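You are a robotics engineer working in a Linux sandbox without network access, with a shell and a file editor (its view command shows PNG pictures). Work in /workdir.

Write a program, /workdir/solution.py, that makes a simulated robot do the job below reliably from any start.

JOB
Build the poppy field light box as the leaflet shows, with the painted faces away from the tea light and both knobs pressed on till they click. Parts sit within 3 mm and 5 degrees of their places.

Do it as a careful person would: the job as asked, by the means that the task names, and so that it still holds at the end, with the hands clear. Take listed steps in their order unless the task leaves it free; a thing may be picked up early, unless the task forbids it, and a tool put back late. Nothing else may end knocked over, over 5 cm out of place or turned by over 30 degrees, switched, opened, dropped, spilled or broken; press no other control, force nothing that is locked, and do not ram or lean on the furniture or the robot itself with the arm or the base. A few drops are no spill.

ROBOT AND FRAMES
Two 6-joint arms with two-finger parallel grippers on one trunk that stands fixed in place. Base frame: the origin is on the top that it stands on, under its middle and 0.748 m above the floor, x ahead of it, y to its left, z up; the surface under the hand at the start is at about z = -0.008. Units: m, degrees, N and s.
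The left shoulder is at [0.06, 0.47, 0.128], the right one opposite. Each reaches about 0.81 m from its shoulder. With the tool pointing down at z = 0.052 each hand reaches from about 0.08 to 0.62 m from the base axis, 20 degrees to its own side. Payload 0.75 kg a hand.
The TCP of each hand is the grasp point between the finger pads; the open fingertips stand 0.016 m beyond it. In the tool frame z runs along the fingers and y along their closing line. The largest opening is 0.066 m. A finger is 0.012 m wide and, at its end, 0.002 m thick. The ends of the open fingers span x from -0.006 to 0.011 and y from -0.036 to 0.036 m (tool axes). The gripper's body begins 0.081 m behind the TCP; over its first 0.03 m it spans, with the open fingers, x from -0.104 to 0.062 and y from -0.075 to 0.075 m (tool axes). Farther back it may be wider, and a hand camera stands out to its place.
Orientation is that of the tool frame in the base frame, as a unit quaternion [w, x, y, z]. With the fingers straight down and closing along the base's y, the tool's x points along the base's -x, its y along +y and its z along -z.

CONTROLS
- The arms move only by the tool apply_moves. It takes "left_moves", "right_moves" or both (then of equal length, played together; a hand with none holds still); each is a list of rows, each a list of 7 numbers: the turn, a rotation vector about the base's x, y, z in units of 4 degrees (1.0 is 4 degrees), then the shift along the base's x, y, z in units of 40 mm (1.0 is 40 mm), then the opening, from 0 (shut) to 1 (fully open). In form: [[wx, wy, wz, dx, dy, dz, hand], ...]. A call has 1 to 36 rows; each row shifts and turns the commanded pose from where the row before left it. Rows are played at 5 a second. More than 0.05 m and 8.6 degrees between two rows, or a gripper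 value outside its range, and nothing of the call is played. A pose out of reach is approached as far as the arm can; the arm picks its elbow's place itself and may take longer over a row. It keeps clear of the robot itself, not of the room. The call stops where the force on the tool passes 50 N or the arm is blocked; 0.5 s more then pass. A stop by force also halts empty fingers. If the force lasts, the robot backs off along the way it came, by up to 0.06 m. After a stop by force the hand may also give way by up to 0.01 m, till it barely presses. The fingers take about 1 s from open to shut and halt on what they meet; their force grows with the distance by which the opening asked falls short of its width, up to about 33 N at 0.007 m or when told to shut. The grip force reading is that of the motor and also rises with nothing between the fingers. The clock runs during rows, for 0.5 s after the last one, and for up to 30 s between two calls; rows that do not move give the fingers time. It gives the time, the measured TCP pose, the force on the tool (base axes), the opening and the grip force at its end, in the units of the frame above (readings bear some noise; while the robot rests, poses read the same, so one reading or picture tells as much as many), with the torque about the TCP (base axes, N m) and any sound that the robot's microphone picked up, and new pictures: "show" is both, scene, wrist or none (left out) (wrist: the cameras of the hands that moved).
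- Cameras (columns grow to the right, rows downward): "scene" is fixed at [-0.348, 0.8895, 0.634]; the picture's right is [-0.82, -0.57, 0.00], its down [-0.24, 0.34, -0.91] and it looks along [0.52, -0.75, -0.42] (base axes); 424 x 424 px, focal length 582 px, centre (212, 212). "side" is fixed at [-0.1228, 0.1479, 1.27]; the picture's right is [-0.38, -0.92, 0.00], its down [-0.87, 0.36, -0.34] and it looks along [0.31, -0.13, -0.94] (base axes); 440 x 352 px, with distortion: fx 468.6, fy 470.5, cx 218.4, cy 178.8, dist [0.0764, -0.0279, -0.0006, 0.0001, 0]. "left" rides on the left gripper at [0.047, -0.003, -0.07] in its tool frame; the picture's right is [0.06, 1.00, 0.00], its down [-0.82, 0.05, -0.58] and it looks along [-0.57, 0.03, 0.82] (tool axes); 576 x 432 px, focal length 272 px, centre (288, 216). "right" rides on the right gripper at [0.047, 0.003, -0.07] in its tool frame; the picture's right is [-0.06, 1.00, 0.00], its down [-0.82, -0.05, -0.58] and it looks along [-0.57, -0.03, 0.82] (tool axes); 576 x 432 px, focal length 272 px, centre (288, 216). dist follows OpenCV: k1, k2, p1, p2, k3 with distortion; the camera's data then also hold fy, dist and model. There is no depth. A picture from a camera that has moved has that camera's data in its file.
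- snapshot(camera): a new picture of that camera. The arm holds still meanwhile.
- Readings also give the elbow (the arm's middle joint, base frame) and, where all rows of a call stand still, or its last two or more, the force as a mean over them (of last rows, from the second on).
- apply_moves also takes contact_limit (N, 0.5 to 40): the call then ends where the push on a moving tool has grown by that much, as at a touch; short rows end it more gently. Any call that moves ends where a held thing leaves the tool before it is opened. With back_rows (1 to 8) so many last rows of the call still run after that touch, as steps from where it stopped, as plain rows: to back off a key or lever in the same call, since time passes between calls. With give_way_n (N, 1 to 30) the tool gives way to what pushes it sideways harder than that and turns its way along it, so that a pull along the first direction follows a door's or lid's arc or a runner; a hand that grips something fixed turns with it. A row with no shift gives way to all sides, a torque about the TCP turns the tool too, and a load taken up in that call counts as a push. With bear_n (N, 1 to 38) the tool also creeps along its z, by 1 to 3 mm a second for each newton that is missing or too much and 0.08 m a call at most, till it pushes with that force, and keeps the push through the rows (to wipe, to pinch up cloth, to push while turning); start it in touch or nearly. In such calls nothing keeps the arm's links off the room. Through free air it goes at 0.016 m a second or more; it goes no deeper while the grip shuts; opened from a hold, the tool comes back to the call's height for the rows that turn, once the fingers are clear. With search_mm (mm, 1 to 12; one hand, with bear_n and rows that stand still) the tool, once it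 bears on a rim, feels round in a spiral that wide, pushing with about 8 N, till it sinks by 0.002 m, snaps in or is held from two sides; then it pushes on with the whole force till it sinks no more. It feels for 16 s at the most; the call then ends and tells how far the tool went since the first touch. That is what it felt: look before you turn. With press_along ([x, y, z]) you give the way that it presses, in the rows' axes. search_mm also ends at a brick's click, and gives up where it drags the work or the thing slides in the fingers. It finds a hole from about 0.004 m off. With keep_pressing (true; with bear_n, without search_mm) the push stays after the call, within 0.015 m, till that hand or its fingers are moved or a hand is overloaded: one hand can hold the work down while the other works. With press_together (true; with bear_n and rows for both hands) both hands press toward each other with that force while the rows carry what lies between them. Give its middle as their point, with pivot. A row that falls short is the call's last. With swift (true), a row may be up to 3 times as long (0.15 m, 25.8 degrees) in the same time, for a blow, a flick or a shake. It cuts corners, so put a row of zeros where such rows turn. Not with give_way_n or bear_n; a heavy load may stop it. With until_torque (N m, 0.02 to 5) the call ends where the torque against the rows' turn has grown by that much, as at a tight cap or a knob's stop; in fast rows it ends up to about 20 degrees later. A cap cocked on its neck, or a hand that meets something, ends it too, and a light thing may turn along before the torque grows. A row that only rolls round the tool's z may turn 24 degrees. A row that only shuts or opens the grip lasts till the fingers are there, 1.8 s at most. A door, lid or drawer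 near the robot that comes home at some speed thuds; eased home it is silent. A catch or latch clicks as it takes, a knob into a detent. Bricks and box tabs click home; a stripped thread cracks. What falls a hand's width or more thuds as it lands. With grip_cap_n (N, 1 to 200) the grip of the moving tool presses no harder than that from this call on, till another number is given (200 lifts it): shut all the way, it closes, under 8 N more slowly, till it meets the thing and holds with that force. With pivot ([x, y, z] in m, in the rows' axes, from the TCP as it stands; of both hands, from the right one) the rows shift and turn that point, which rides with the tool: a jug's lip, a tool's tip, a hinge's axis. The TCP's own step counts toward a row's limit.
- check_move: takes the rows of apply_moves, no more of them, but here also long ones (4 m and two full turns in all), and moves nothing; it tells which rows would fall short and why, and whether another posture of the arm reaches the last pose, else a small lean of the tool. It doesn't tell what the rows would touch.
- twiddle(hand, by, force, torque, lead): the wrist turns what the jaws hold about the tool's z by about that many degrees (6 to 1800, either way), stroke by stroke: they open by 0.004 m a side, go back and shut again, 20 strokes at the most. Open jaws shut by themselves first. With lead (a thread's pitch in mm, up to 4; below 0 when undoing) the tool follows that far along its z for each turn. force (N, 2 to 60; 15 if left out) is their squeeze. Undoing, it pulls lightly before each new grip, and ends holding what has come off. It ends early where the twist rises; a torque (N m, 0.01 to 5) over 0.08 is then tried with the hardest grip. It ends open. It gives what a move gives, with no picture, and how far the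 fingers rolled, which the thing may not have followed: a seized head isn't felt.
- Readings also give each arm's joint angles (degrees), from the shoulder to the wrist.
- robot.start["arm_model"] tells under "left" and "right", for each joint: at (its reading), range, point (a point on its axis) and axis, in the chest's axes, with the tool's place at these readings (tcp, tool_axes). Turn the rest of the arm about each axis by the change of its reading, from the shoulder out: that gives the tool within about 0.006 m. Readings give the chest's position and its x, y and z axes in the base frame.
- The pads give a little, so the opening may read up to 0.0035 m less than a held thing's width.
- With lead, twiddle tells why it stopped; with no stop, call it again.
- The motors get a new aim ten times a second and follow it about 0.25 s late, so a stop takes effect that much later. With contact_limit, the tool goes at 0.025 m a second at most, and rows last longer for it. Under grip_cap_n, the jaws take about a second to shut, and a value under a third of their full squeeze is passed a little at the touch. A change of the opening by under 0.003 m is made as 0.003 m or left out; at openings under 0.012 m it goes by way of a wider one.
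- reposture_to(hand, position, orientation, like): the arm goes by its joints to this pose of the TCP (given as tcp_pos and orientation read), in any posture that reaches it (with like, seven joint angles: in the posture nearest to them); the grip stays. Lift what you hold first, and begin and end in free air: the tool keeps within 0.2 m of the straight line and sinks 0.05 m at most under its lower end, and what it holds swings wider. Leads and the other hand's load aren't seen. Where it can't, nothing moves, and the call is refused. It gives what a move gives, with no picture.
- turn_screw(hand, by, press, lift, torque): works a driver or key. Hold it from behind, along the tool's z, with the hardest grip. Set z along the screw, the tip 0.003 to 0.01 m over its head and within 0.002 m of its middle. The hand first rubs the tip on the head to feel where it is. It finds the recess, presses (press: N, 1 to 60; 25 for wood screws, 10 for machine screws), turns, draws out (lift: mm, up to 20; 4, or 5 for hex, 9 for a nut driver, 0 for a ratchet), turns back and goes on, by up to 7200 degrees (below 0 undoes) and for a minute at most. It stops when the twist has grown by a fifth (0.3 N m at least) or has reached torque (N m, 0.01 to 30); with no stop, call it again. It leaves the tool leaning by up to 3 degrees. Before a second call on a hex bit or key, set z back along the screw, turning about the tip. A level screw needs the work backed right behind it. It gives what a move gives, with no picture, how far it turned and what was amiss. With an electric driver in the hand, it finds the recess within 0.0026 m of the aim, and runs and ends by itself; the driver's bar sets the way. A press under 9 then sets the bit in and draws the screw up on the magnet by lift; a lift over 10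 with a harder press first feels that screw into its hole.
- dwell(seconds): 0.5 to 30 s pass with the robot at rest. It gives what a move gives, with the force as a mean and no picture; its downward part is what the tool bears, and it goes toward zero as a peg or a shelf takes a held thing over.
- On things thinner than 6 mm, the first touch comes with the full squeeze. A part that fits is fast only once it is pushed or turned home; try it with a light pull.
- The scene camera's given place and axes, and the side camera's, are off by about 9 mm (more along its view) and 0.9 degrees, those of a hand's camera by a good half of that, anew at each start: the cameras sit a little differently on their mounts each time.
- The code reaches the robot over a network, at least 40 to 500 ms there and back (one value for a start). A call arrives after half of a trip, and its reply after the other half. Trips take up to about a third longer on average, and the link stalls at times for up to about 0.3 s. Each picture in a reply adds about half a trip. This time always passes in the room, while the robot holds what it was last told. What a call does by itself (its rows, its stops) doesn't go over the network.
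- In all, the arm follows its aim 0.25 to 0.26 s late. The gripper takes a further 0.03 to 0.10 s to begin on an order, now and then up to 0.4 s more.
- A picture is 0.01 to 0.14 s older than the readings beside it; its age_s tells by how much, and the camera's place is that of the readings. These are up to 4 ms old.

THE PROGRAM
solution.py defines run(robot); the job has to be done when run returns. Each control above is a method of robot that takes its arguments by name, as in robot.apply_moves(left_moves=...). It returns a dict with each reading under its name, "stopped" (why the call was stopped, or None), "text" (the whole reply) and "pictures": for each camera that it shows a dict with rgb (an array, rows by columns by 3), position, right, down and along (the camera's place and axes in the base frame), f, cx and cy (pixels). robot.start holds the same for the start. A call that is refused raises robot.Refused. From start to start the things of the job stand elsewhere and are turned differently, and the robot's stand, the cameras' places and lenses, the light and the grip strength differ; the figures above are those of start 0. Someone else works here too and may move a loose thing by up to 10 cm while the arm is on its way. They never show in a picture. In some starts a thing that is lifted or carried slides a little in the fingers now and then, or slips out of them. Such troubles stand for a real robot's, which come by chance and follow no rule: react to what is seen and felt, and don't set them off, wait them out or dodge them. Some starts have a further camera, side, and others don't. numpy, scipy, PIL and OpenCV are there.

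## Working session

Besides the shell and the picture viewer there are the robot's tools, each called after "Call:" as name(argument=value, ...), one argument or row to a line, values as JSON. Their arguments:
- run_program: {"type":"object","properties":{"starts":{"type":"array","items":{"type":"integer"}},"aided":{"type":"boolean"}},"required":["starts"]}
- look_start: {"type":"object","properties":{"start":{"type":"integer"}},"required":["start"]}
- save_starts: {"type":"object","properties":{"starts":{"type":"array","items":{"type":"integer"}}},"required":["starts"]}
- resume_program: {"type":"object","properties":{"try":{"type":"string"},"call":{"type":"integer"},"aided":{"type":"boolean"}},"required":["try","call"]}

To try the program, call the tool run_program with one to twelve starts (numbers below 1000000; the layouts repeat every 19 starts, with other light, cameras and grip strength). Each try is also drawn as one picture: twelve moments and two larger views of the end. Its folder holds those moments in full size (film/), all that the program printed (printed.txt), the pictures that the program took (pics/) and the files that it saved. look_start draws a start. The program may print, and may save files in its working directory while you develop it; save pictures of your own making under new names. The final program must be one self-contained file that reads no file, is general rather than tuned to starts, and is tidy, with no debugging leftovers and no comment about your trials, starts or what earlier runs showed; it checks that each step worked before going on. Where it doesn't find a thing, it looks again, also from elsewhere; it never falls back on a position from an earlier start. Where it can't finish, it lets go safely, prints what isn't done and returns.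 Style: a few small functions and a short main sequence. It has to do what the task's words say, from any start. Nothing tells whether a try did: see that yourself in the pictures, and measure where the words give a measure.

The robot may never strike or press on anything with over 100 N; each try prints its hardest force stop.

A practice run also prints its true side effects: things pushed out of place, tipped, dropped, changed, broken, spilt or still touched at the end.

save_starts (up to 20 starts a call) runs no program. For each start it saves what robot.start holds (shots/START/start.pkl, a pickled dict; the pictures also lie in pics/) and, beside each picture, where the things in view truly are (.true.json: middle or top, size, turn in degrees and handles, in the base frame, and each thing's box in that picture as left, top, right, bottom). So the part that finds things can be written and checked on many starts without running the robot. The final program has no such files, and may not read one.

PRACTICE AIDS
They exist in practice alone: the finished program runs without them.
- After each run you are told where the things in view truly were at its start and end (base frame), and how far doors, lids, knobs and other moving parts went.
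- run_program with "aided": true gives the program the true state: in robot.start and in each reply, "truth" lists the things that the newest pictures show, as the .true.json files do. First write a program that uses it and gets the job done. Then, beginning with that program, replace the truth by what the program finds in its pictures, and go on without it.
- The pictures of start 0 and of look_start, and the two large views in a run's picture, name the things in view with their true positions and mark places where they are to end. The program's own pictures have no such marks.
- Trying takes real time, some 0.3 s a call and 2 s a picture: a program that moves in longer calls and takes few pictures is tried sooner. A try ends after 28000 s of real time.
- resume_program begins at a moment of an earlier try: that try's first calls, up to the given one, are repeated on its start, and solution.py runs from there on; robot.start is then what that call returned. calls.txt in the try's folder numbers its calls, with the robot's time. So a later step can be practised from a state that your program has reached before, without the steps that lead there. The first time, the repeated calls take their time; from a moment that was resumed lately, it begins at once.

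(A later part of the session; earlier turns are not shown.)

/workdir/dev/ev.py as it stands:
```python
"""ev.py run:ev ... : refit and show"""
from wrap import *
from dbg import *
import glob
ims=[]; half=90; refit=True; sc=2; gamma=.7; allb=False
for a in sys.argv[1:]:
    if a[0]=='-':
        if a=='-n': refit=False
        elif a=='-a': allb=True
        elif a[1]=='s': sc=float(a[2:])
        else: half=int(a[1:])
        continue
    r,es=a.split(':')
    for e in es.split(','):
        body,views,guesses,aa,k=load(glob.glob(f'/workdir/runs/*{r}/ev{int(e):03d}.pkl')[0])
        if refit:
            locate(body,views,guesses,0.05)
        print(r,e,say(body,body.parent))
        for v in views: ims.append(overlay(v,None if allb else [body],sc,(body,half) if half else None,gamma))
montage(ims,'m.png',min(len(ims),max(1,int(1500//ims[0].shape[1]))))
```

```bash
cd /workdir/dev && export OMP_NUM_THREADS=1 && python ev.py -60 -s3 019_start15:194,197,199 019_start13:212 019_start10:233,219; cp m.png m1.png; grep -E "yellow panel \[" ../runs/019_start14/dev.txt | awk '{print $1,$3,$4,$7,$8,$9,$10,$(NF-9),$(NF-8),$(NF-7)}' | sed -n 5,16p
```

```text
019_start15 194 knob [103.9  66.5  14. ] yaw -102.4 tilt 83.2 match 0.83
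019_start15 197 knob [-18.4   0.2  13.5] yaw 0.2 tilt 107.4 match 0.90
019_start15 199 knob [-18.3   0.3  13.8] yaw 0.2 tilt 108.0 match 0.64
019_start13 212 knob [105.5  77.8  14. ] yaw -156.4 tilt 83.2 match 0.51
019_start10 233 knob [-15.5   1.   11.6] yaw 1.8 tilt 90.4 match 0.56
019_start10 219 base [217.8   9.8  -0. ] yaw -90.3 tilt 0.0 match 0.61
ev181 r+l ok [-0.6 -1.2 98.8] yaw match 0.88 on
ev183 r+l ok [-1. -1.1 98. ] match 0.64 on
ev184 r+l ok [-0. -1.1 97.8] yaw match 0.65 on
ev185 r+l ok [ 0.1 -1.1 97.7] match 0.67 on
ev187 r+l BAD [-1. -1.1 98. ] match 0.57 on
ev188 r+l ok [-0.2 -1.9 97.5] yaw match 0.67 on
ev189 r+l ok [-1.3 2.3 97.4] yaw match 0.74 on
ev191 r ok [-1.4 2.3 97.4] yaw 178.3 match 0.80
ev192 r ok [ 1.1 2.2 97.4] 178.2 match 0.87
ev193 r ok [ 1.6 2. 97.4] 178.3 match 0.88
ev195 r+l ok [ 2.4 1.6 97.3] match 0.78 on
ev196 r+l ok [ 3.4 1.4 96.3] match 0.73 on
```

View /workdir/dev/m1.png

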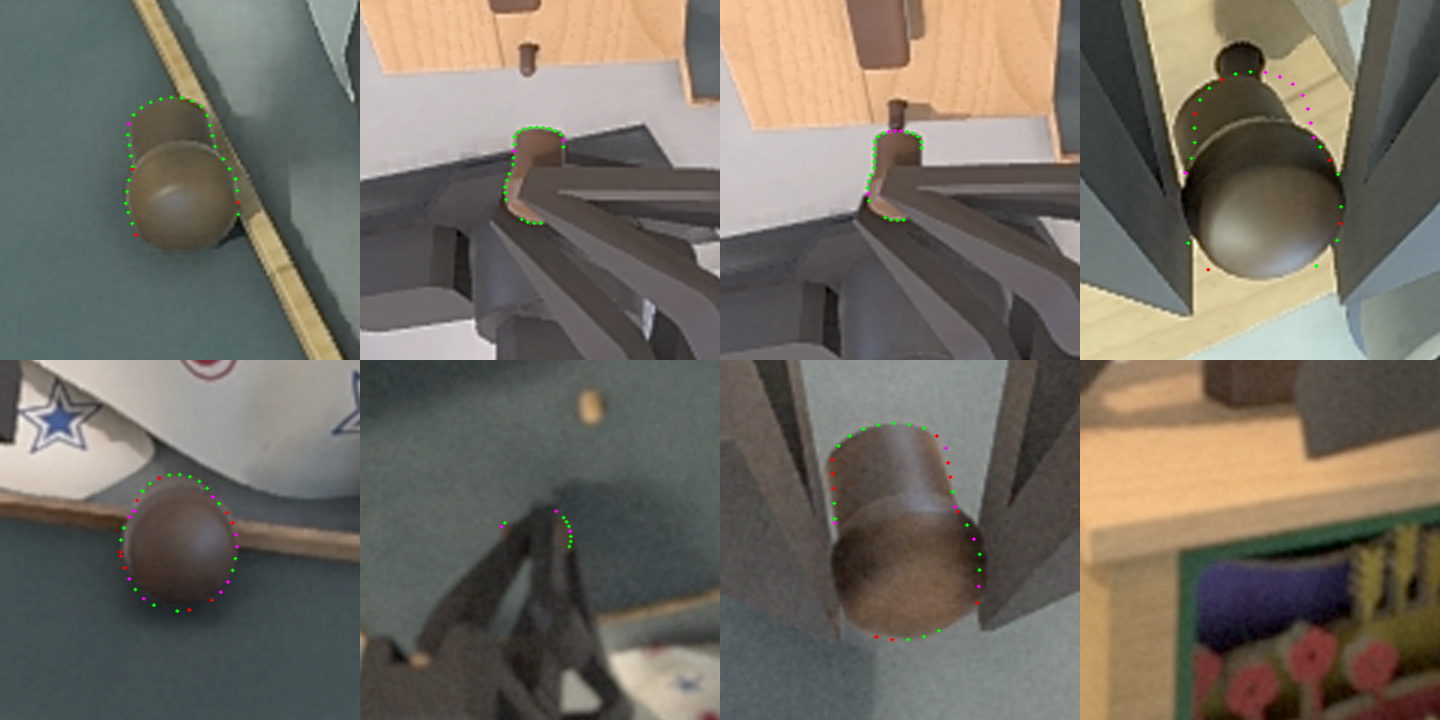

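```bash
cd /workdir/dev && export OMP_NUM_THREADS=1 && awk '/STEP 3 /,/STEP 4 /' ../runs/019_start14/dev.txt | grep -E "lower|BIAS|RETRY" | sed -n 1,26p | cut -c1-70 | paste - - ; python ev.py -0 -s1.3 019_start14:181,183
```

```text
 BIAS panel 0 0.4 0.8 -0.3	 lower c199 z29.7 err [-0.5  0.4  0.1] [-0.1  0.1  0.2]
 BIAS panel 1 0.0 0.1 0.2	 lower c206 z27.7 err [-0.  -1.1  0.6] [-0.1  0.1 -0.1]
 lower c209 z19.5 err [-2.   4.2  0.4] [ 0.3 -0.3  0.7]	 lower c212 z19.5 err [-3.3  5.3  1.5] [ 0.5 -0.2  0.9]
 lower c215 z14.5 err [1.1 1.4 4.7] [ 0.8 -1.   0.4]	 RETRY
 lower c217 z29.7 err [-0.2  0.3 -1.1] [-0.1 -0.4  0.1]	 BIAS panel 1 -1.6 -1.1 -0.5
 lower c220 z27.7 err [-0.5 -0.3 -0.3] [-0.   0.1  0.1]	 lower c223 z19.5 err [-1.6  2.7  0.7] [ 0.4 -0.1  0.4]
 lower c226 z19.5 err [-2.8  4.8  1.9] [ 0.5 -0.1  0.8]	 lower c229 z14.5 err [1.6 2.  4.8] [ 0.9 -0.9  0.2]
 RETRY	 lower c231 z29.7 err [-0.4 -0.8  0. ] [ 0.  -0.1 -0. ]
 BIAS panel 1 -1.3 -0.4 -0.2	 lower c236 z27.7 err [-0.4  0.   0.5] [ 0.1  0.2 -0. ]
 lower c237 z19.5 err [ 1.7 -0.9 -0.1] [-0.3 -0.1 -0. ]	 lower c238 z19.5 err [0.6 0.8 0.6] [-0.1  0.   0. ]
 lower c239 z14.5 err [ 1.4 -0.5  0.1] [-0.1 -0.  -0.1]	 lower c240 z8.3 err [ 1.8 -0.   1.3] [-0.  -0.1 -0.2]
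 BIAS panel 0 -5.1 0.8 0.4	 RETRY
 lower c243 z29.7 err [2.7 0.6 1.4] [ 0.1 -0.4 -0. ]	 BIAS panel 1 -6.2 0.2 0.0
019_start14 181 yellow panel [-0.6 -1.2 98.8] yaw -0.0 tilt 179.2 match 0.88
019_start14 183 yellow panel [-1.  -1.1 98. ] yaw -0.0 tilt 179.3 match 0.63
```

View /workdir/dev/m.png

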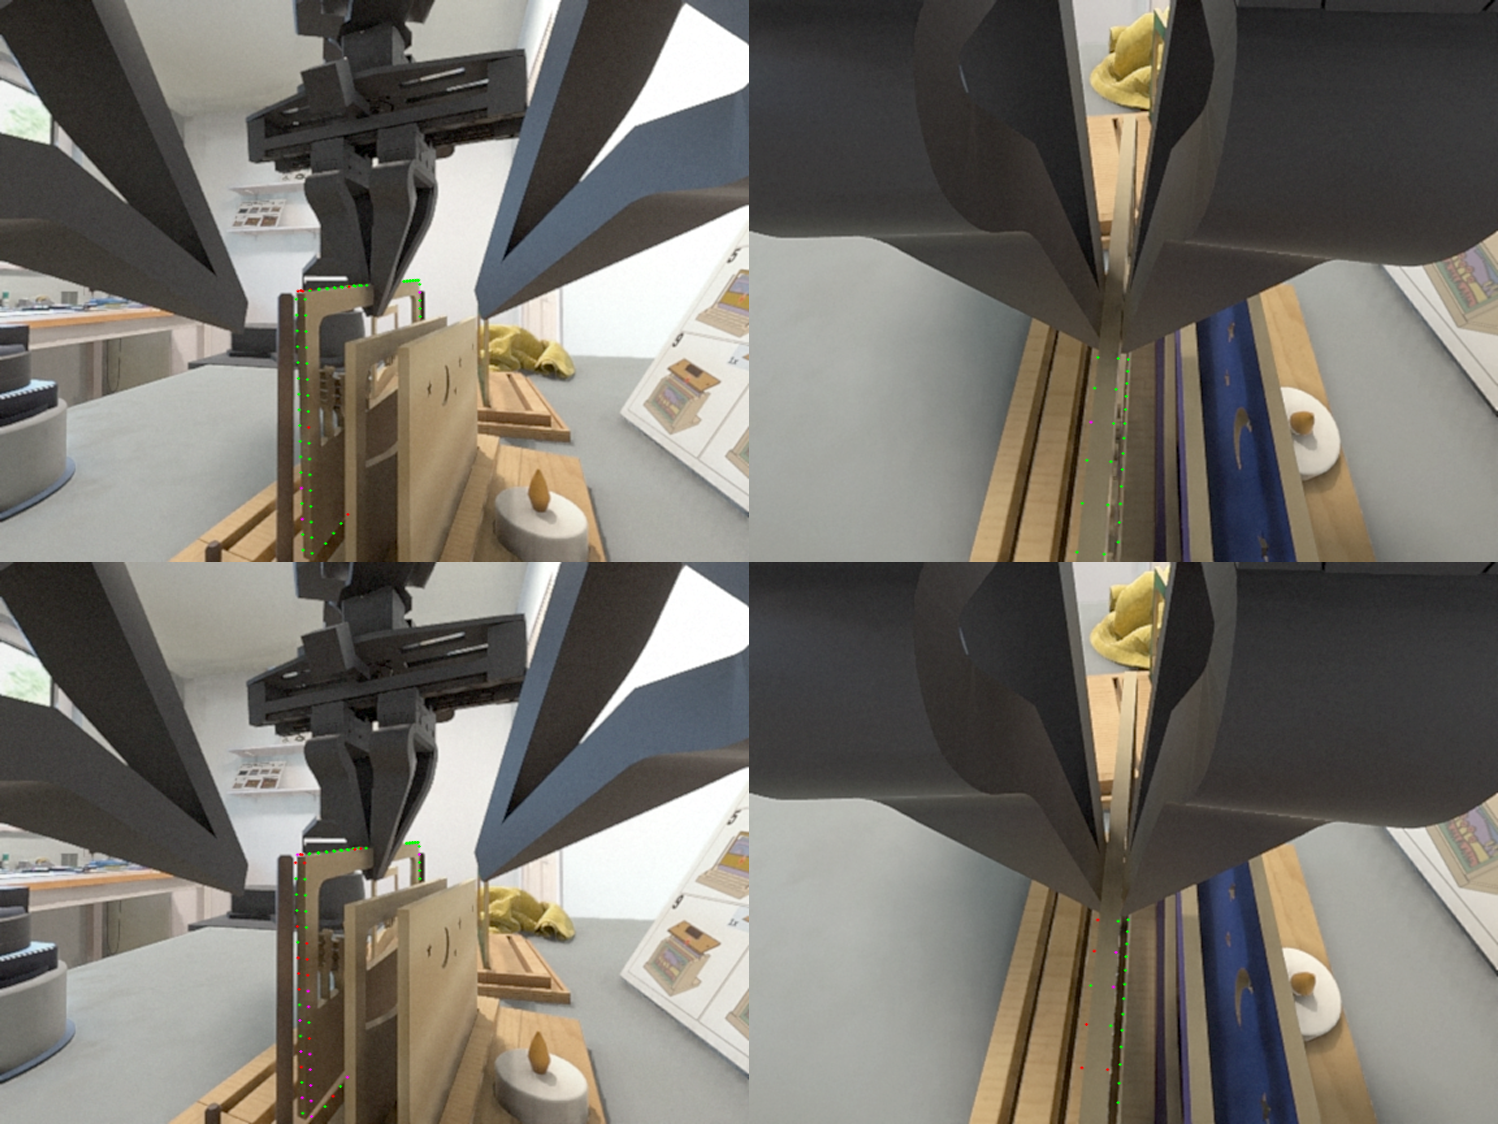

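```bash
cd /workdir && ls && ls src dev && wc -l src/*.py
```

```text
dev
pics
runs
shots
solution.py
src
src_v1
src_v2
src_v3
start0
dev:
Vbase.pkl
Vknob.pkl
Vtray.pkl
__pycache__
an1.py
an10.py
an11.py
an2.py
an20.py
an21.py
an22.py
an3.py
an4.py
an5.py
an6.py
an7.py
an8.py
an9.py
ba.py
ba_base.py
ba_base2.py
ba_knob.py
ba_parts.py
ba_rack.py
brief.py
brief.sh
build.sh
cfg.json
crop.py
dbg.py
ev.py
exp1.py
jd.py
jdata.py
joints.py
kin.py
lib0.py
m.png
m1.png
m2.png
m2.py
mon.sh
mont.py
mstat.py
o1.txt
o2.txt
prog.py
replay.py
sim.py
sol_wrap.py
stiff.py
sub.py
survey.py
survey.txt
t1.py
t2.py
t3.py
t4.py
t5.py
t6.py
t7.py
t8.py
views_007_start0.pkl
views_007_start5.pkl
views_008_start0.pkl
views_008_start4.pkl
views_008_start7.pkl
wrap.py

src:
a_geom.py
b_scene.py
c_arm.py
d_vision.py
e_motion.py
f_survey.py
g_job.py
h_handle.py
z_main.py
  227 src/a_geom.py
   91 src/b_scene.py
  189 src/c_arm.py
  232 src/d_vision.py
  146 src/e_motion.py
  194 src/f_survey.py
  118 src/g_job.py
  298 src/h_handle.py
   41 src/z_main.py
 1536 total
```

```bash
cd /workdir && cat src/a_geom.py src/b_scene.py src/c_arm.py
```

```text
"""Builds the poppy field light box with two arms and their hand cameras.

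Every part is found by fitting its edges in the hand cameras' pictures. One Kalman filter holds the poses of all
things and the arms' calibration. While one hand fits a part, the other hand's camera watches it.
Lengths are in mm, angles in degrees, poses are 4 x 4 matrices and twists are (rotation in radians, shift).
"""
import itertools
import re

import cv2
import numpy as np
from numpy.linalg import inv, norm
from scipy.optimize import linear_sum_assignment
from scipy.spatial import ConvexHull
from scipy.spatial.distance import cdist
from scipy.spatial.transform import Rotation

RNG = np.random.default_rng(0)
X, Y, Z = 0, 1, 2


class Trouble(Exception):
    """A step did not work."""


# ---------------------------------------------------------------- poses

def shift(x=0.0, y=0.0, z=0.0):
    pose = np.eye(4)
    pose[:3, 3] = x, y, z
    return pose


def turn(axis, degrees):
    angle = np.radians(degrees)
    pose = np.tile(np.eye(4), np.shape(angle) + (1, 1))
    i, j = (axis + 1) % 3, (axis + 2) % 3
    pose[..., i, i] = pose[..., j, j] = np.cos(angle)
    pose[..., j, i], pose[..., i, j] = np.sin(angle), -np.sin(angle)
    return pose


def carry(pose, points):
    return points @ pose[..., :3, :3].swapaxes(-1, -2) + pose[..., None, :3, 3]


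def pose_of(twist):
    pose = np.tile(np.eye(4), twist.shape[:-1] + (1, 1))
    pose[..., :3, :3], pose[..., :3, 3] = Rotation.from_rotvec(twist[..., :3]).as_matrix(), twist[..., 3:]
    return pose


def twist_of(pose):
    return np.concatenate([Rotation.from_matrix(pose[..., :3, :3]).as_rotvec(), pose[..., :3, 3]], -1)


def adjoint(pose):
    rotation = pose[:3, :3]
    return np.block([[rotation, np.zeros((3, 3))], [np.cross(pose[:3, 3], rotation.T).T, rotation]])


def spread(degrees, mm, about=np.eye(4)):
    """Covariance of a pose that is uncertain by these turns and shifts in the frame `about`."""
    root = adjoint(about) * np.r_[np.radians(degrees) * np.ones(3), np.array(mm) * np.ones(3)]
    return root @ root.T


def unit(vectors):
    return vectors / (norm(vectors, axis=-1, keepdims=True) + 1e-9)


def heading(pose):
    return np.degrees(np.arctan2(pose[1, 0], pose[0, 0]))


DOWN = turn(Y, 180)


# ---------------------------------------------------------------- shapes

def solid(corners):
    """The ten planes (some repeated) that bound a convex solid."""
    return np.resize(np.unique(ConvexHull(corners).equations.round(5), axis=0), (10, 4))


def block(xs, ys, zs):
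    return solid(list(itertools.product(xs, ys, zs)))


def circle(x, y, z, radius, count):
    angle = (np.arange(count) + 0.5) * 2 * np.pi / count
    return np.stack([x + radius * np.cos(angle), y + radius * np.sin(angle), z + 0 * angle], 1)


def post(x, y, zs, radius):
    return solid(np.vstack([circle(x, y, z, radius, 8) for z in zs]))


def line(start, end, step=6):
    """Rows of (point, direction) along an edge."""
    run = np.subtract(end, start)
    count = max(2, round(norm(run) / step))
    return np.c_[start + np.outer((np.arange(count) + 0.5) / count, run), np.tile(unit(run), (count, 1))]


def loop(corners, step=6):
    return np.vstack([line(a, b, step) for a, b in zip(corners, np.roll(corners, 1, 0))])


def frame(xs, ys, z, step=6):
    return loop([(xs[0], ys[0], z), (xs[1], ys[0], z), (xs[1], ys[1], z), (xs[0], ys[1], z)], step)


def box(xs, ys, zs, step=6):
    uprights = [line((x, y, zs[0]), (x, y, zs[1]), step) for x in xs for y in ys]
    return np.vstack([frame(xs, ys, z, step) for z in zs] + uprights)


def ring(x, y, z, radius):
    points = circle(x, y, z, radius, int(np.clip(2 * radius, 10, 30)))
    return np.c_[points, unit(np.cross((0, 0, 1), points - (x, y, z)))]


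def lathe(x, y, profile):
    return np.vstack([circle(x, y, z, radius, 36) for radius, z in profile])


def grid(xs, ys, zs, step=18):
    axes = [np.linspace(a, b, int(np.ceil((b - a) / step)) + 1) for a, b in (xs, ys, zs)]
    return np.array(list(itertools.product(*axes)))


class Shape:
    """Sharp edges, round pieces (seen by their outline), solids that hide and block, points on the skin.

    A picture shows it well with `enough` edge samples, and it counts as found where the share `need` of them match.
    """

    def __init__(self, edges, solids, rounds=(), skin=None, colour='wood', core=None, need=0.62, enough=60):
        self.edges, self.solids, self.rounds = np.vstack([np.empty((0, 6)), *edges]), np.array(solids), rounds
        self.skin, self.colour, self.need, self.enough = skin, colour, need, enough
        points = np.vstack([self.edges[:, :3], *rounds])
        self.middle = (points.min(0) + points.max(0)) / 2
        self.core = core if core is not None else self.middle + 0.6 * (self.edges[::8, :3] - self.middle)

    def outline(self, eye):
        """Edge samples as seen from the eye, hidden ones included. A shape without edges shows only its contour."""
        rows = [self.edges]
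        for points in self.rounds:
            ray = unit(points.mean(0) - eye)
            rim = points[cv2.convexHull(flattened(points, eye, ray), returnPoints=False)[:, 0]]
            rim = np.vstack([rim, rim[:1]])
            runs = np.diff(rim, axis=0)
            seen = norm(np.cross(runs, ray), axis=1)
            marks = np.r_[0, np.cumsum(seen)]
            at = np.arange(0.5, marks[-1], np.clip(marks[-1] / 36, 2, 6))
            piece = np.searchsorted(marks, at) - 1
            share = (at - marks[piece]) / seen[piece]
            rows.append(np.c_[rim[piece] + share[:, None] * runs[piece], unit(runs[piece])])
        rows = np.vstack(rows)
        for points in self.rounds * (not len(self.edges)):
            hull = cv2.convexHull(flattened(points, eye, ray))
            rows = rows[[cv2.pointPolygonTest(hull, at.tolist(), True) < 0.2 for at in flattened(rows[:, :3], eye, ray)]]
        return rows


def flattened(points, eye, ray):
    """The points in perspective, at about their true scale."""
    across, depths = unit(np.cross(ray, (0.01, 0.02, 1))), (points - eye) @ ray
    return np.float32((points - eye) @ np.stack([across, np.cross(ray, across)], 1) * norm(eye) / depths[:, None])


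ROD_X, ROD_Y, ROD_TOP, DECK, WALL_TOP, ROOF_TOP, FLOOR = 80, -25, 126, 20, 108.5, 115.5, 6


def base_shape():
    profile = [(-79, 0), (79, 0), (79, 15), (29, 15), (29, DECK), (-79, DECK)]
    edges = [loop([(x, y, z) for y, z in profile]) for x in (-92, 92)]
    edges += [line((-92, y, z), (92, y, z)) for y, z in profile if (y, z) != (29, 15)]
    edges += [frame((-70.8, 70.8), (y - 3.4, y + 3.4), DECK, 12) for y in ROD_Y + 20 * np.arange(-2, 3)]
    edges.append(ring(0, 54, 15, 19.7))
    solids, rounds = [block((-92, 92), (-79, 29), (0, DECK)), block((-92, 92), (0, 79), (0, 15))], []
    for x, (dy, top) in itertools.product((-ROD_X, ROD_X), ((0, ROD_TOP), (-34, DECK + 10), (34, DECK + 10))):
        rounds.append(lathe(x, ROD_Y + dy, [(2.95, DECK), (2.95, top - 1), (1.9, top)]))
        solids.append(post(x, ROD_Y + dy, (DECK, top - 0.5), 3))
    return Shape(edges, solids, rounds, enough=90)


def board_shape(x, y, edges=(), solids=()):
    edges = [box((-x, x), (-y, y), (0, 9.5), 9), frame((4 - x, x - 4), (4 - y, y - 4), 9.5, 9), *edges]
    rims = [block((s * x, s * (x - 4)), (-y, y), (0, 9.5)) for s in (1, -1)]
    rims += [block((-x, x), (s * y, s * (y - 4)), (0, 9.5)) for s in (1, -1)]
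    return Shape(edges, [block((-x, x), (-y, y), (0, FLOOR)), *rims, *solids], colour=None)


def slab_shape(x, y, height, holes=(), colour='wood', edges=(), solids=()):
    size = (-x, x), (-y, y), (0, height)
    edges = [box(*size), *[ring(*hole, height, 3.7) for hole in holes], *edges]
    return Shape(edges, [block(*size), *solids], skin=grid(*size), colour=colour)


def leaflet_shape():
    lean = turn(X, -28)
    edges = [loop(carry(lean, np.array([(-210, 0, 0), (210, 0, 0), (210, 0, 297), (-210, 0, 297)])), 10)]
    sheet = carry(lean, grid((-210, 210), (0, 0), (0, 297), 500))
    return Shape(edges, [solid(np.vstack([sheet, [(-210, 190, 0), (210, 190, 0)]]))], colour='white', need=0.55, enough=80)


BASE, LEAFLET = base_shape(), leaflet_shape()
TRAY = board_shape(115, 130, solids=[post(x, y, (0, FLOOR + 10), 3.5) for x in (-82, -30) for y in (34, 102)])
SLOTS = 36 * np.arange(-2, 3)
RACK = board_shape(90, 100, [frame((-78, 78), (-88, 88), 17.7, 9)], [block((-78, 78), (-88, 88), (0, 17.7))])
FULL_RACK = Shape([RACK.edges, *[box((-70, 70), (y - 2, y + 2), (FLOOR, FLOOR + 100)) for y in SLOTS]],
                  [*RACK.solids, *[block((-70, 70), (y - 2, y + 2), (FLOOR, FLOOR + 100)) for y in SLOTS]],
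                  colour=None, enough=150)
PANEL = slab_shape(70, 2, 100, colour=None)
WALL = slab_shape(52, 7, WALL_TOP - DECK, [(-34, 0), (0, 0), (34, 0)])
ROOF = slab_shape(92, 54, 7, [(-ROD_X, 0), (ROD_X, 0)], edges=[frame((-33, 33), (-8, 8), 7)],
                  solids=[block((-33, 33), (-8, 8), (7, 24))])
ROOF.rounds = [np.vstack([grid((-33, 33), (-8, 8), (7, 23), 99), grid((-31, 31), (-6, 6), (25, 25), 99)])]
LIGHT = Shape([ring(0, 0, 18.5, 18.6)], [post(0, 0, (0, 18), 19.5), post(0, 0, (18, 33), 4)],
              [lathe(0, 0, [(18.9, 0.3), (18.9, 18)]), lathe(0, 0, [(3, 19), (4.6, 24), (4, 28), (0.4, 37)])],
              lathe(0, 0, [(19, 0), (19, 18)])[::4], 'white', circle(0, 0, 18.5, 13, 12), 0.55, 45)
KNOB = Shape([], [post(0, 0, (0, 13), 8), post(0, 0, (12.7, 23), 9.6)],
             [lathe(0, 0, [(7.9, 0), (7.9, 14)]), lathe(0, 0, [(9, 12.5), (10, 16.5), (9, 22), (5, 24.4), (1, 25)])],
             lathe(0, 0, [(8, 0), (10, 17), (5, 25)])[::6], 'brown',
             np.vstack([circle(0, 0, z, 3.5, 4) for z in (4, 9, 15, 20)]), 0.6, 25)


# ---------------------------------------------------------------- what is known of the room

class Body:
    """A frame that hangs on a parent frame. Its error is six numbers of the scene's filter."""

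    def __init__(self, scene, name, shape=None, parent=None, local=np.eye(4), covariance=None):
        self.scene, self.name, self.shape, self.known = scene, name, shape, shape is None
        self.places = {}
        self.slot = slice(6 * len(scene.bodies), 6 * len(scene.bodies) + 6)
        scene.bodies.append(self)
        scene.covariance = np.pad(scene.covariance, (0, 6))
        self.hang(parent, local, np.zeros((6, 6)) if covariance is None else covariance)

    def hang(self, parent, local, covariance):
        self.parent, self.local = parent, local
        self.scene.covariance[self.slot] = self.scene.covariance[:, self.slot] = 0
        self.scene.covariance[self.slot, self.slot] = covariance

    def loosen(self, covariance):
        self.scene.covariance[self.slot, self.slot] += covariance

    def correct(self, error):
        self.local = self.local @ pose_of(error)

    def pose(self):
        return self.parent.pose() @ self.local if self.parent else self.local

    def middle(self):
        return carry(self.pose(), self.shape.middle[None])[0]

    def pose_in(self, other):
        return inv(other.pose()) @ self.pose()

    def jacobian(self):
        """From the filter's errors to this frame's twist in the room."""
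        rows = self.parent.jacobian() if self.parent else np.zeros((6, len(self.scene.covariance)))
        rows[:, self.slot] += adjoint(self.pose())
        return rows


class Scene:
    def __init__(self):
        self.bodies, self.arms, self.covariance, self.unseen = [], [], np.zeros((0, 0)), []
        self.part, self.clicked, self.changes = None, set(), 0
        self.table = Body(self, 'table', None, None, shift(z=-6), spread(0, (0, 0, 5)))
        self.tray = Body(self, 'parts board', TRAY)

    def listen(self, reply):
        """A click is put down to the part that is being worked on."""
        if re.search('heard:.*(snap|click)', reply['text']) and self.part and self.part.shape is KNOB:
            self.clicked.add(self.part)

    def things(self):
        return [body for body in self.bodies if body.shape and body.known]

    def loose(self):
        """The parts that are known to lie about."""
        return [body for body in self.things() if body.shape.skin is not None and body.parent in (self.table, self.tray)]

    def solids(self, without=()):
        planes = [body.shape.solids @ inv(body.pose()) for body in self.things() if body not in without]
        return np.concatenate([np.empty((0, 10, 4)), *planes])

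    def correct(self, error):
        for body in self.bodies:
            body.correct(error[body.slot])

    def save(self):
        return [(body.parent, body.local, body.known) for body in self.bodies], self.covariance.copy()

    def restore(self, saved):
        for body, state in zip(self.bodies, saved[0]):
            body.parent, body.local, body.known = state
        self.covariance = saved[1].copy()


def hidden(points, eye, solids, skin=0.4):
    """Whether the ray from the eye to each point passes through a solid."""
    start = solids @ np.r_[eye, 1] + skin
    rate = solids[..., :3] @ (points - eye).T + 1e-9
    cut = -start[..., None] / rate
    enter, leave = np.where(rate < 0, cut, 0).max(1), np.where(rate > 0, cut, 1).min(1)
    return (np.maximum(enter, 0) < np.minimum(leave, 1)).any(0)


def distance(points, solids):
    """From each point to the nearest solid (a lower bound near its corners)."""
    gaps = points.reshape(-1, 3) @ solids[..., :3].reshape(-1, 3).T + solids[..., 3].ravel()
    return gaps.reshape(*points.shape[:-1], -1, 10).max(-1).min(-1)


# ---------------------------------------------------------------- arms

JOINT_AXES = Z, Y, Y, Z, Y, Z
LINKS = [np.eye(4), shift(60, 0, 300), shift(z=300), np.eye(4), shift(z=199.7), np.eye(4)]
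LOWEST = np.array([-60, -20, 27, -110, 15, -168])
HIGHEST = np.array([130, 66, 150, 110, 120, 168])
TIP = 16
WOBBLE = spread(0.15, 0.6)
SAG = np.array([0, 0.16, 0.1, 0.3, 0.2, 0])
GIVE = np.array([0.2, 0.22, 0.19, 0.4, 0.4, 0.4])
HAND_BALLS = np.array([(0, y, -96, 22) for y in range(-60, 61, 30)]
                      + [(47, 0, -75, 16), (28, 0, -82, 12), (-45, 0, -130, 25), (-75, 0, -125, 35)]
                      + [(0, 0, z, 36) for z in (-130, -165, -205)])
HAND_SOLIDS = np.array([block((-22, 22), (-76, 76), (-112, -80)), block((-105, 30), (-28, 28), (-230, -100))])


def finger_size(z):
    """Half the width and the thickness of a finger at a place along the tool."""
    return 6 + 0.37 * (TIP - z), 2 + 0.32 * (TIP - z)


def hand_balls(opening):
    balls = [(x * (half - thick / 2), y * (opening + thick) / 2, z, thick / 2)
             for z in (TIP - 1, 9, 1, -10, -25, -48) for half, thick in [finger_size(z)]
             for x in (-1, 0, 1) for y in (-1, 1)]
    return np.vstack([balls, HAND_BALLS + (0, 0, 0, 5)])


def finger_solid(side):
    return solid([(x * (half + 1.5), side * y, z) for z in (TIP + 1, -62) for half, thick in [finger_size(z)]
                  for x in (-1, 1) for y in (0, thick + 1.5)])


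FINGERS = {side: finger_solid(side) for side in (1, -1)}


class Arm(Body):
    """An arm's flange. Its six errors in the filter are the offsets of the joint readings, held in `local`."""

    def __init__(self, scene, robot, side):
        self.robot, self.side, self.sign = robot, side, 1 if side == 'left' else -1
        self.senses = np.array([-self.sign, 1, 1, -self.sign, 1, -self.sign])
        self.root = shift(60, 470 * self.sign, 128)
        stand = Body(scene, side + ' stand', None, None, np.eye(4), spread(0.3, 3.5, self.root))
        super().__init__(scene, side, None, stand, np.zeros(6), np.eye(6) * 2.3 ** 2)
        self.tool = Body(scene, side + ' tool', None, self, np.eye(4), WOBBLE)
        self.read(robot.start)
        picture = robot.start['pictures'][side]
        mount = np.eye(4)
        mount[:3, :3] = Rotation.from_matrix(np.array([picture[k] for k in ('right', 'down', 'along')]).T).as_matrix()
        mount[:3, 3] = np.array(picture['position']) * 1000
        self.camera = Body(scene, side + ' camera', None, self.tool, inv(self.links(self.q)[-1]) @ mount,
                           spread(0.5, 3.5))
        self.aim, self.grip, self.looked_from, self.load, self.claims = self.q, self.opening, self.q, None, []
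        self.drift = np.zeros(6)
        scene.arms.append(self)

    def links(self, angles):
        """The nominal pose of each joint, the last being the tool's."""
        pose, poses = self.root, []
        for j, axis in enumerate(JOINT_AXES):
            poses.append(pose @ turn(axis, self.senses[j] * angles[..., j]))
            pose = poses[-1] @ LINKS[j]
        return poses

    def screws(self, angles):
        """The twist in the room for one degree of each joint."""
        poses = self.links(angles)
        axes = np.array([pose[:3, axis] * sense for pose, axis, sense in zip(poses, JOINT_AXES, self.senses)])
        return np.radians(np.c_[axes, np.cross([pose[:3, 3] for pose in poses], axes)].T)

    def levers(self, angles, point):
        """The torque on each joint (N m) for one newton that presses down on a point."""
        screws = self.screws(angles)
        return -np.degrees(np.cross(screws[:3].T, point[:3])[:, 2] + screws[5]) / 1000

    def softness(self, angles):
        """How far each joint's aim has to lead against the arm's weight, and how much more against friction."""
        poses = self.links(angles)
        load = sum(-weight * self.levers(angles, poses[joint] @ centre) * (np.arange(6) <= joint)
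                   for joint, weight, centre in ((1, 8, (30, 0, 150, 1)), (2, 7, (0, 0, 150, 1)),
                                                 (5, 10, (-20, 0, -120, 1))))
        return SAG * load + self.drift, np.maximum(0.17, 0.1 + 0.085 * abs(load))

    def correct(self, error):
        self.local = self.local + error

    def pose(self):
        return self.parent.local @ self.links(self.q + self.local)[-1]

    def jacobian(self):
        rows = self.parent.jacobian()
        rows[:, self.slot] = self.screws(self.q + self.local)
        return rows

    def solve(self, tool):
        """The joint readings that bring the tool to these poses; NaN where it is out of reach."""
        flange = inv(self.parent.local @ self.root) @ tool @ inv(self.tool.local)
        x, y, z = np.moveaxis((flange @ inv(LINKS[4]))[..., :3, 3], -1, 0)
        upper, fore, crank = np.hypot(60, 300), 300, np.arctan2(60, 300)
        far = np.sqrt(x * x + y * y + z * z)
        with np.errstate(invalid='ignore'):
            elbow = np.arccos((far ** 2 - upper ** 2 - fore ** 2) / (2 * upper * fore)) + crank
            raised = np.arccos((far ** 2 + upper ** 2 - fore ** 2) / (2 * upper * far)) + crank
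        angles = list(np.degrees([np.arctan2(y, x), np.arctan2(np.hypot(x, y), z) - raised, elbow]))
        wrist = turn(Y, -angles[1] - angles[2]) @ turn(Z, -angles[0]) @ flange
        angles += list(np.degrees([np.arctan2(wrist[..., 1, 2], wrist[..., 0, 2]),
                                   np.arccos(np.clip(wrist[..., 2, 2], -1, 1)),
                                   np.arctan2(wrist[..., 2, 1], -wrist[..., 2, 0])]))
        return np.stack(angles, -1) * self.senses - self.local

    def read(self, reply):
        """Merges the readings of the joints and of the tool's pose."""
        joints = np.delete(reply[self.side + '_joint angles'], 2)
        pose = shift(*np.multiply(reply[self.side + '_tcp_pos'], 1000))
        pose[:3, :3] = Rotation.from_quat(np.roll(reply[self.side + '_orientation'], -1)).as_matrix()
        tool, noise = self.links(joints)[-1], np.repeat([np.radians(0.035), 0.13], 3)
        rows = np.vstack([adjoint(inv(tool)) @ self.screws(joints) / noise[:, None], np.eye(6) / 0.03])
        self.q = joints + np.linalg.lstsq(rows, np.r_[twist_of(inv(tool) @ pose) / noise, np.zeros(6)], rcond=None)[0]
        self.opening = reply[self.side + '_gripper_width'] * 1000
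        self.scene.listen(reply)

    def solids(self):
        fingers = [FINGERS[side] @ shift(y=-side * self.opening / 2) for side in (1, -1)]
        return np.concatenate([fingers, HAND_SOLIDS]) @ inv(self.tool.pose())

    def other(self):
        return self.scene.arms[self is self.scene.arms[0]]

    def balls(self, q, opening, laden=True):
        """Centres and radii of balls that fill the hand, its load and the arm."""
        poses = self.parent.local @ self.links(q + self.local)
        balls = hand_balls(opening)
        if self.load and laden:
            balls = np.vstack([balls, np.pad(carry(self.load.local, self.load.shape.skin), ((0, 0), (0, 1)))])
        fore = carry(poses[2], np.outer([0, 50, 100, 150, 200, 250], (0, 0, 1)))
        upper = carry(poses[1], np.outer([120, 180, 240, 300], (0, 0, 1)))
        centres = np.concatenate([carry(poses[-1] @ self.tool.local, balls[:, :3]), fore, upper], -2)
        return centres, np.r_[balls[:, 3], [36] * 10]

    def send(self, aims, grip, **options):
        """Commands a row of joint aims."""
        poses = self.links(np.array([self.aim, *aims]))[-1]
        turns = Rotation.from_matrix(poses[1:, :3, :3] @ poses[:-1, :3, :3].swapaxes(1, 2)).as_rotvec(degrees=True)
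        rows = []
        for row in np.c_[turns / 4, np.diff(poses[:, :3, 3], axis=0) / 40]:
            parts = int(max(norm(row[:3]) / 2, norm(row[3:]) / 1.2)) + 1
            rows += [[*(row / parts).tolist(), float(grip / 66)]] * parts
        self.aim, self.grip = aims[-1], grip
        for first in range(0, len(rows), 36):
            reply = self.robot.apply_moves(**{self.side + '_moves': rows[first:first + 36]}, **options)
            self.read(reply)
            if reply['stopped'] or 'commanded pose is now the measured' in reply['text']:
                self.aim, self.drift = self.q, np.zeros(6)
                raise Trouble(f'the {self.side} arm stopped: {reply["stopped"]}')

    def follow(self, path, grip=None, free=True):
        """Moves the joint readings along a path. In free air, what they fall short corrects later aims."""
        last, way, aims = self.q, np.zeros(6), []
        for q in path:
            moves = (abs(q - last) > 0.08) | (np.sign(q - last) == way)
            way, last = np.where(moves, np.sign(q - last), way), np.where(moves, q, last)
            sag, play = self.softness(last)
            aims.append(last + sag + way * play)
        self.send(aims + aims[-1:] * (1 + (len(path) > 6)), self.grip if grip is None else grip)
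        if free:
            self.drift = self.drift + 0.5 * (last - self.q).clip(-1, 1)

    def anchor(self, q):
        """Goes to a posture by an absolute command, so that the commanded pose is known from here on."""
        pose = self.links(q)[-1]
        try:
            self.read(self.robot.reposture_to(
                hand=self.side, position=(pose[:3, 3] / 1000).tolist(), like=np.insert(q, 2, 0).tolist(),
                orientation=np.roll(Rotation.from_matrix(pose[:3, :3]).as_quat(), 1).tolist()))
        except self.robot.Refused as refusal:
            raise Trouble(f'the {self.side} arm cannot go there: {refusal}') from refusal
        self.aim, self.drift = q, np.zeros(6)

    def squeeze(self, grip, **options):
        self.send([self.aim] * 3, grip, **options)

    def push(self, q, point, force):
        """Presses straight down on a point from a posture: the aims lead by as much as the joints give."""
        (sag, play), levers = self.softness(q), self.levers(q + self.local, point)
        aim = q + sag + GIVE * levers * force + play * np.clip(levers * force, -1, 1)
        self.send(np.linspace(self.aim, aim, 4)[[1, 2, 3, 3, 3, 3]], self.grip)
```

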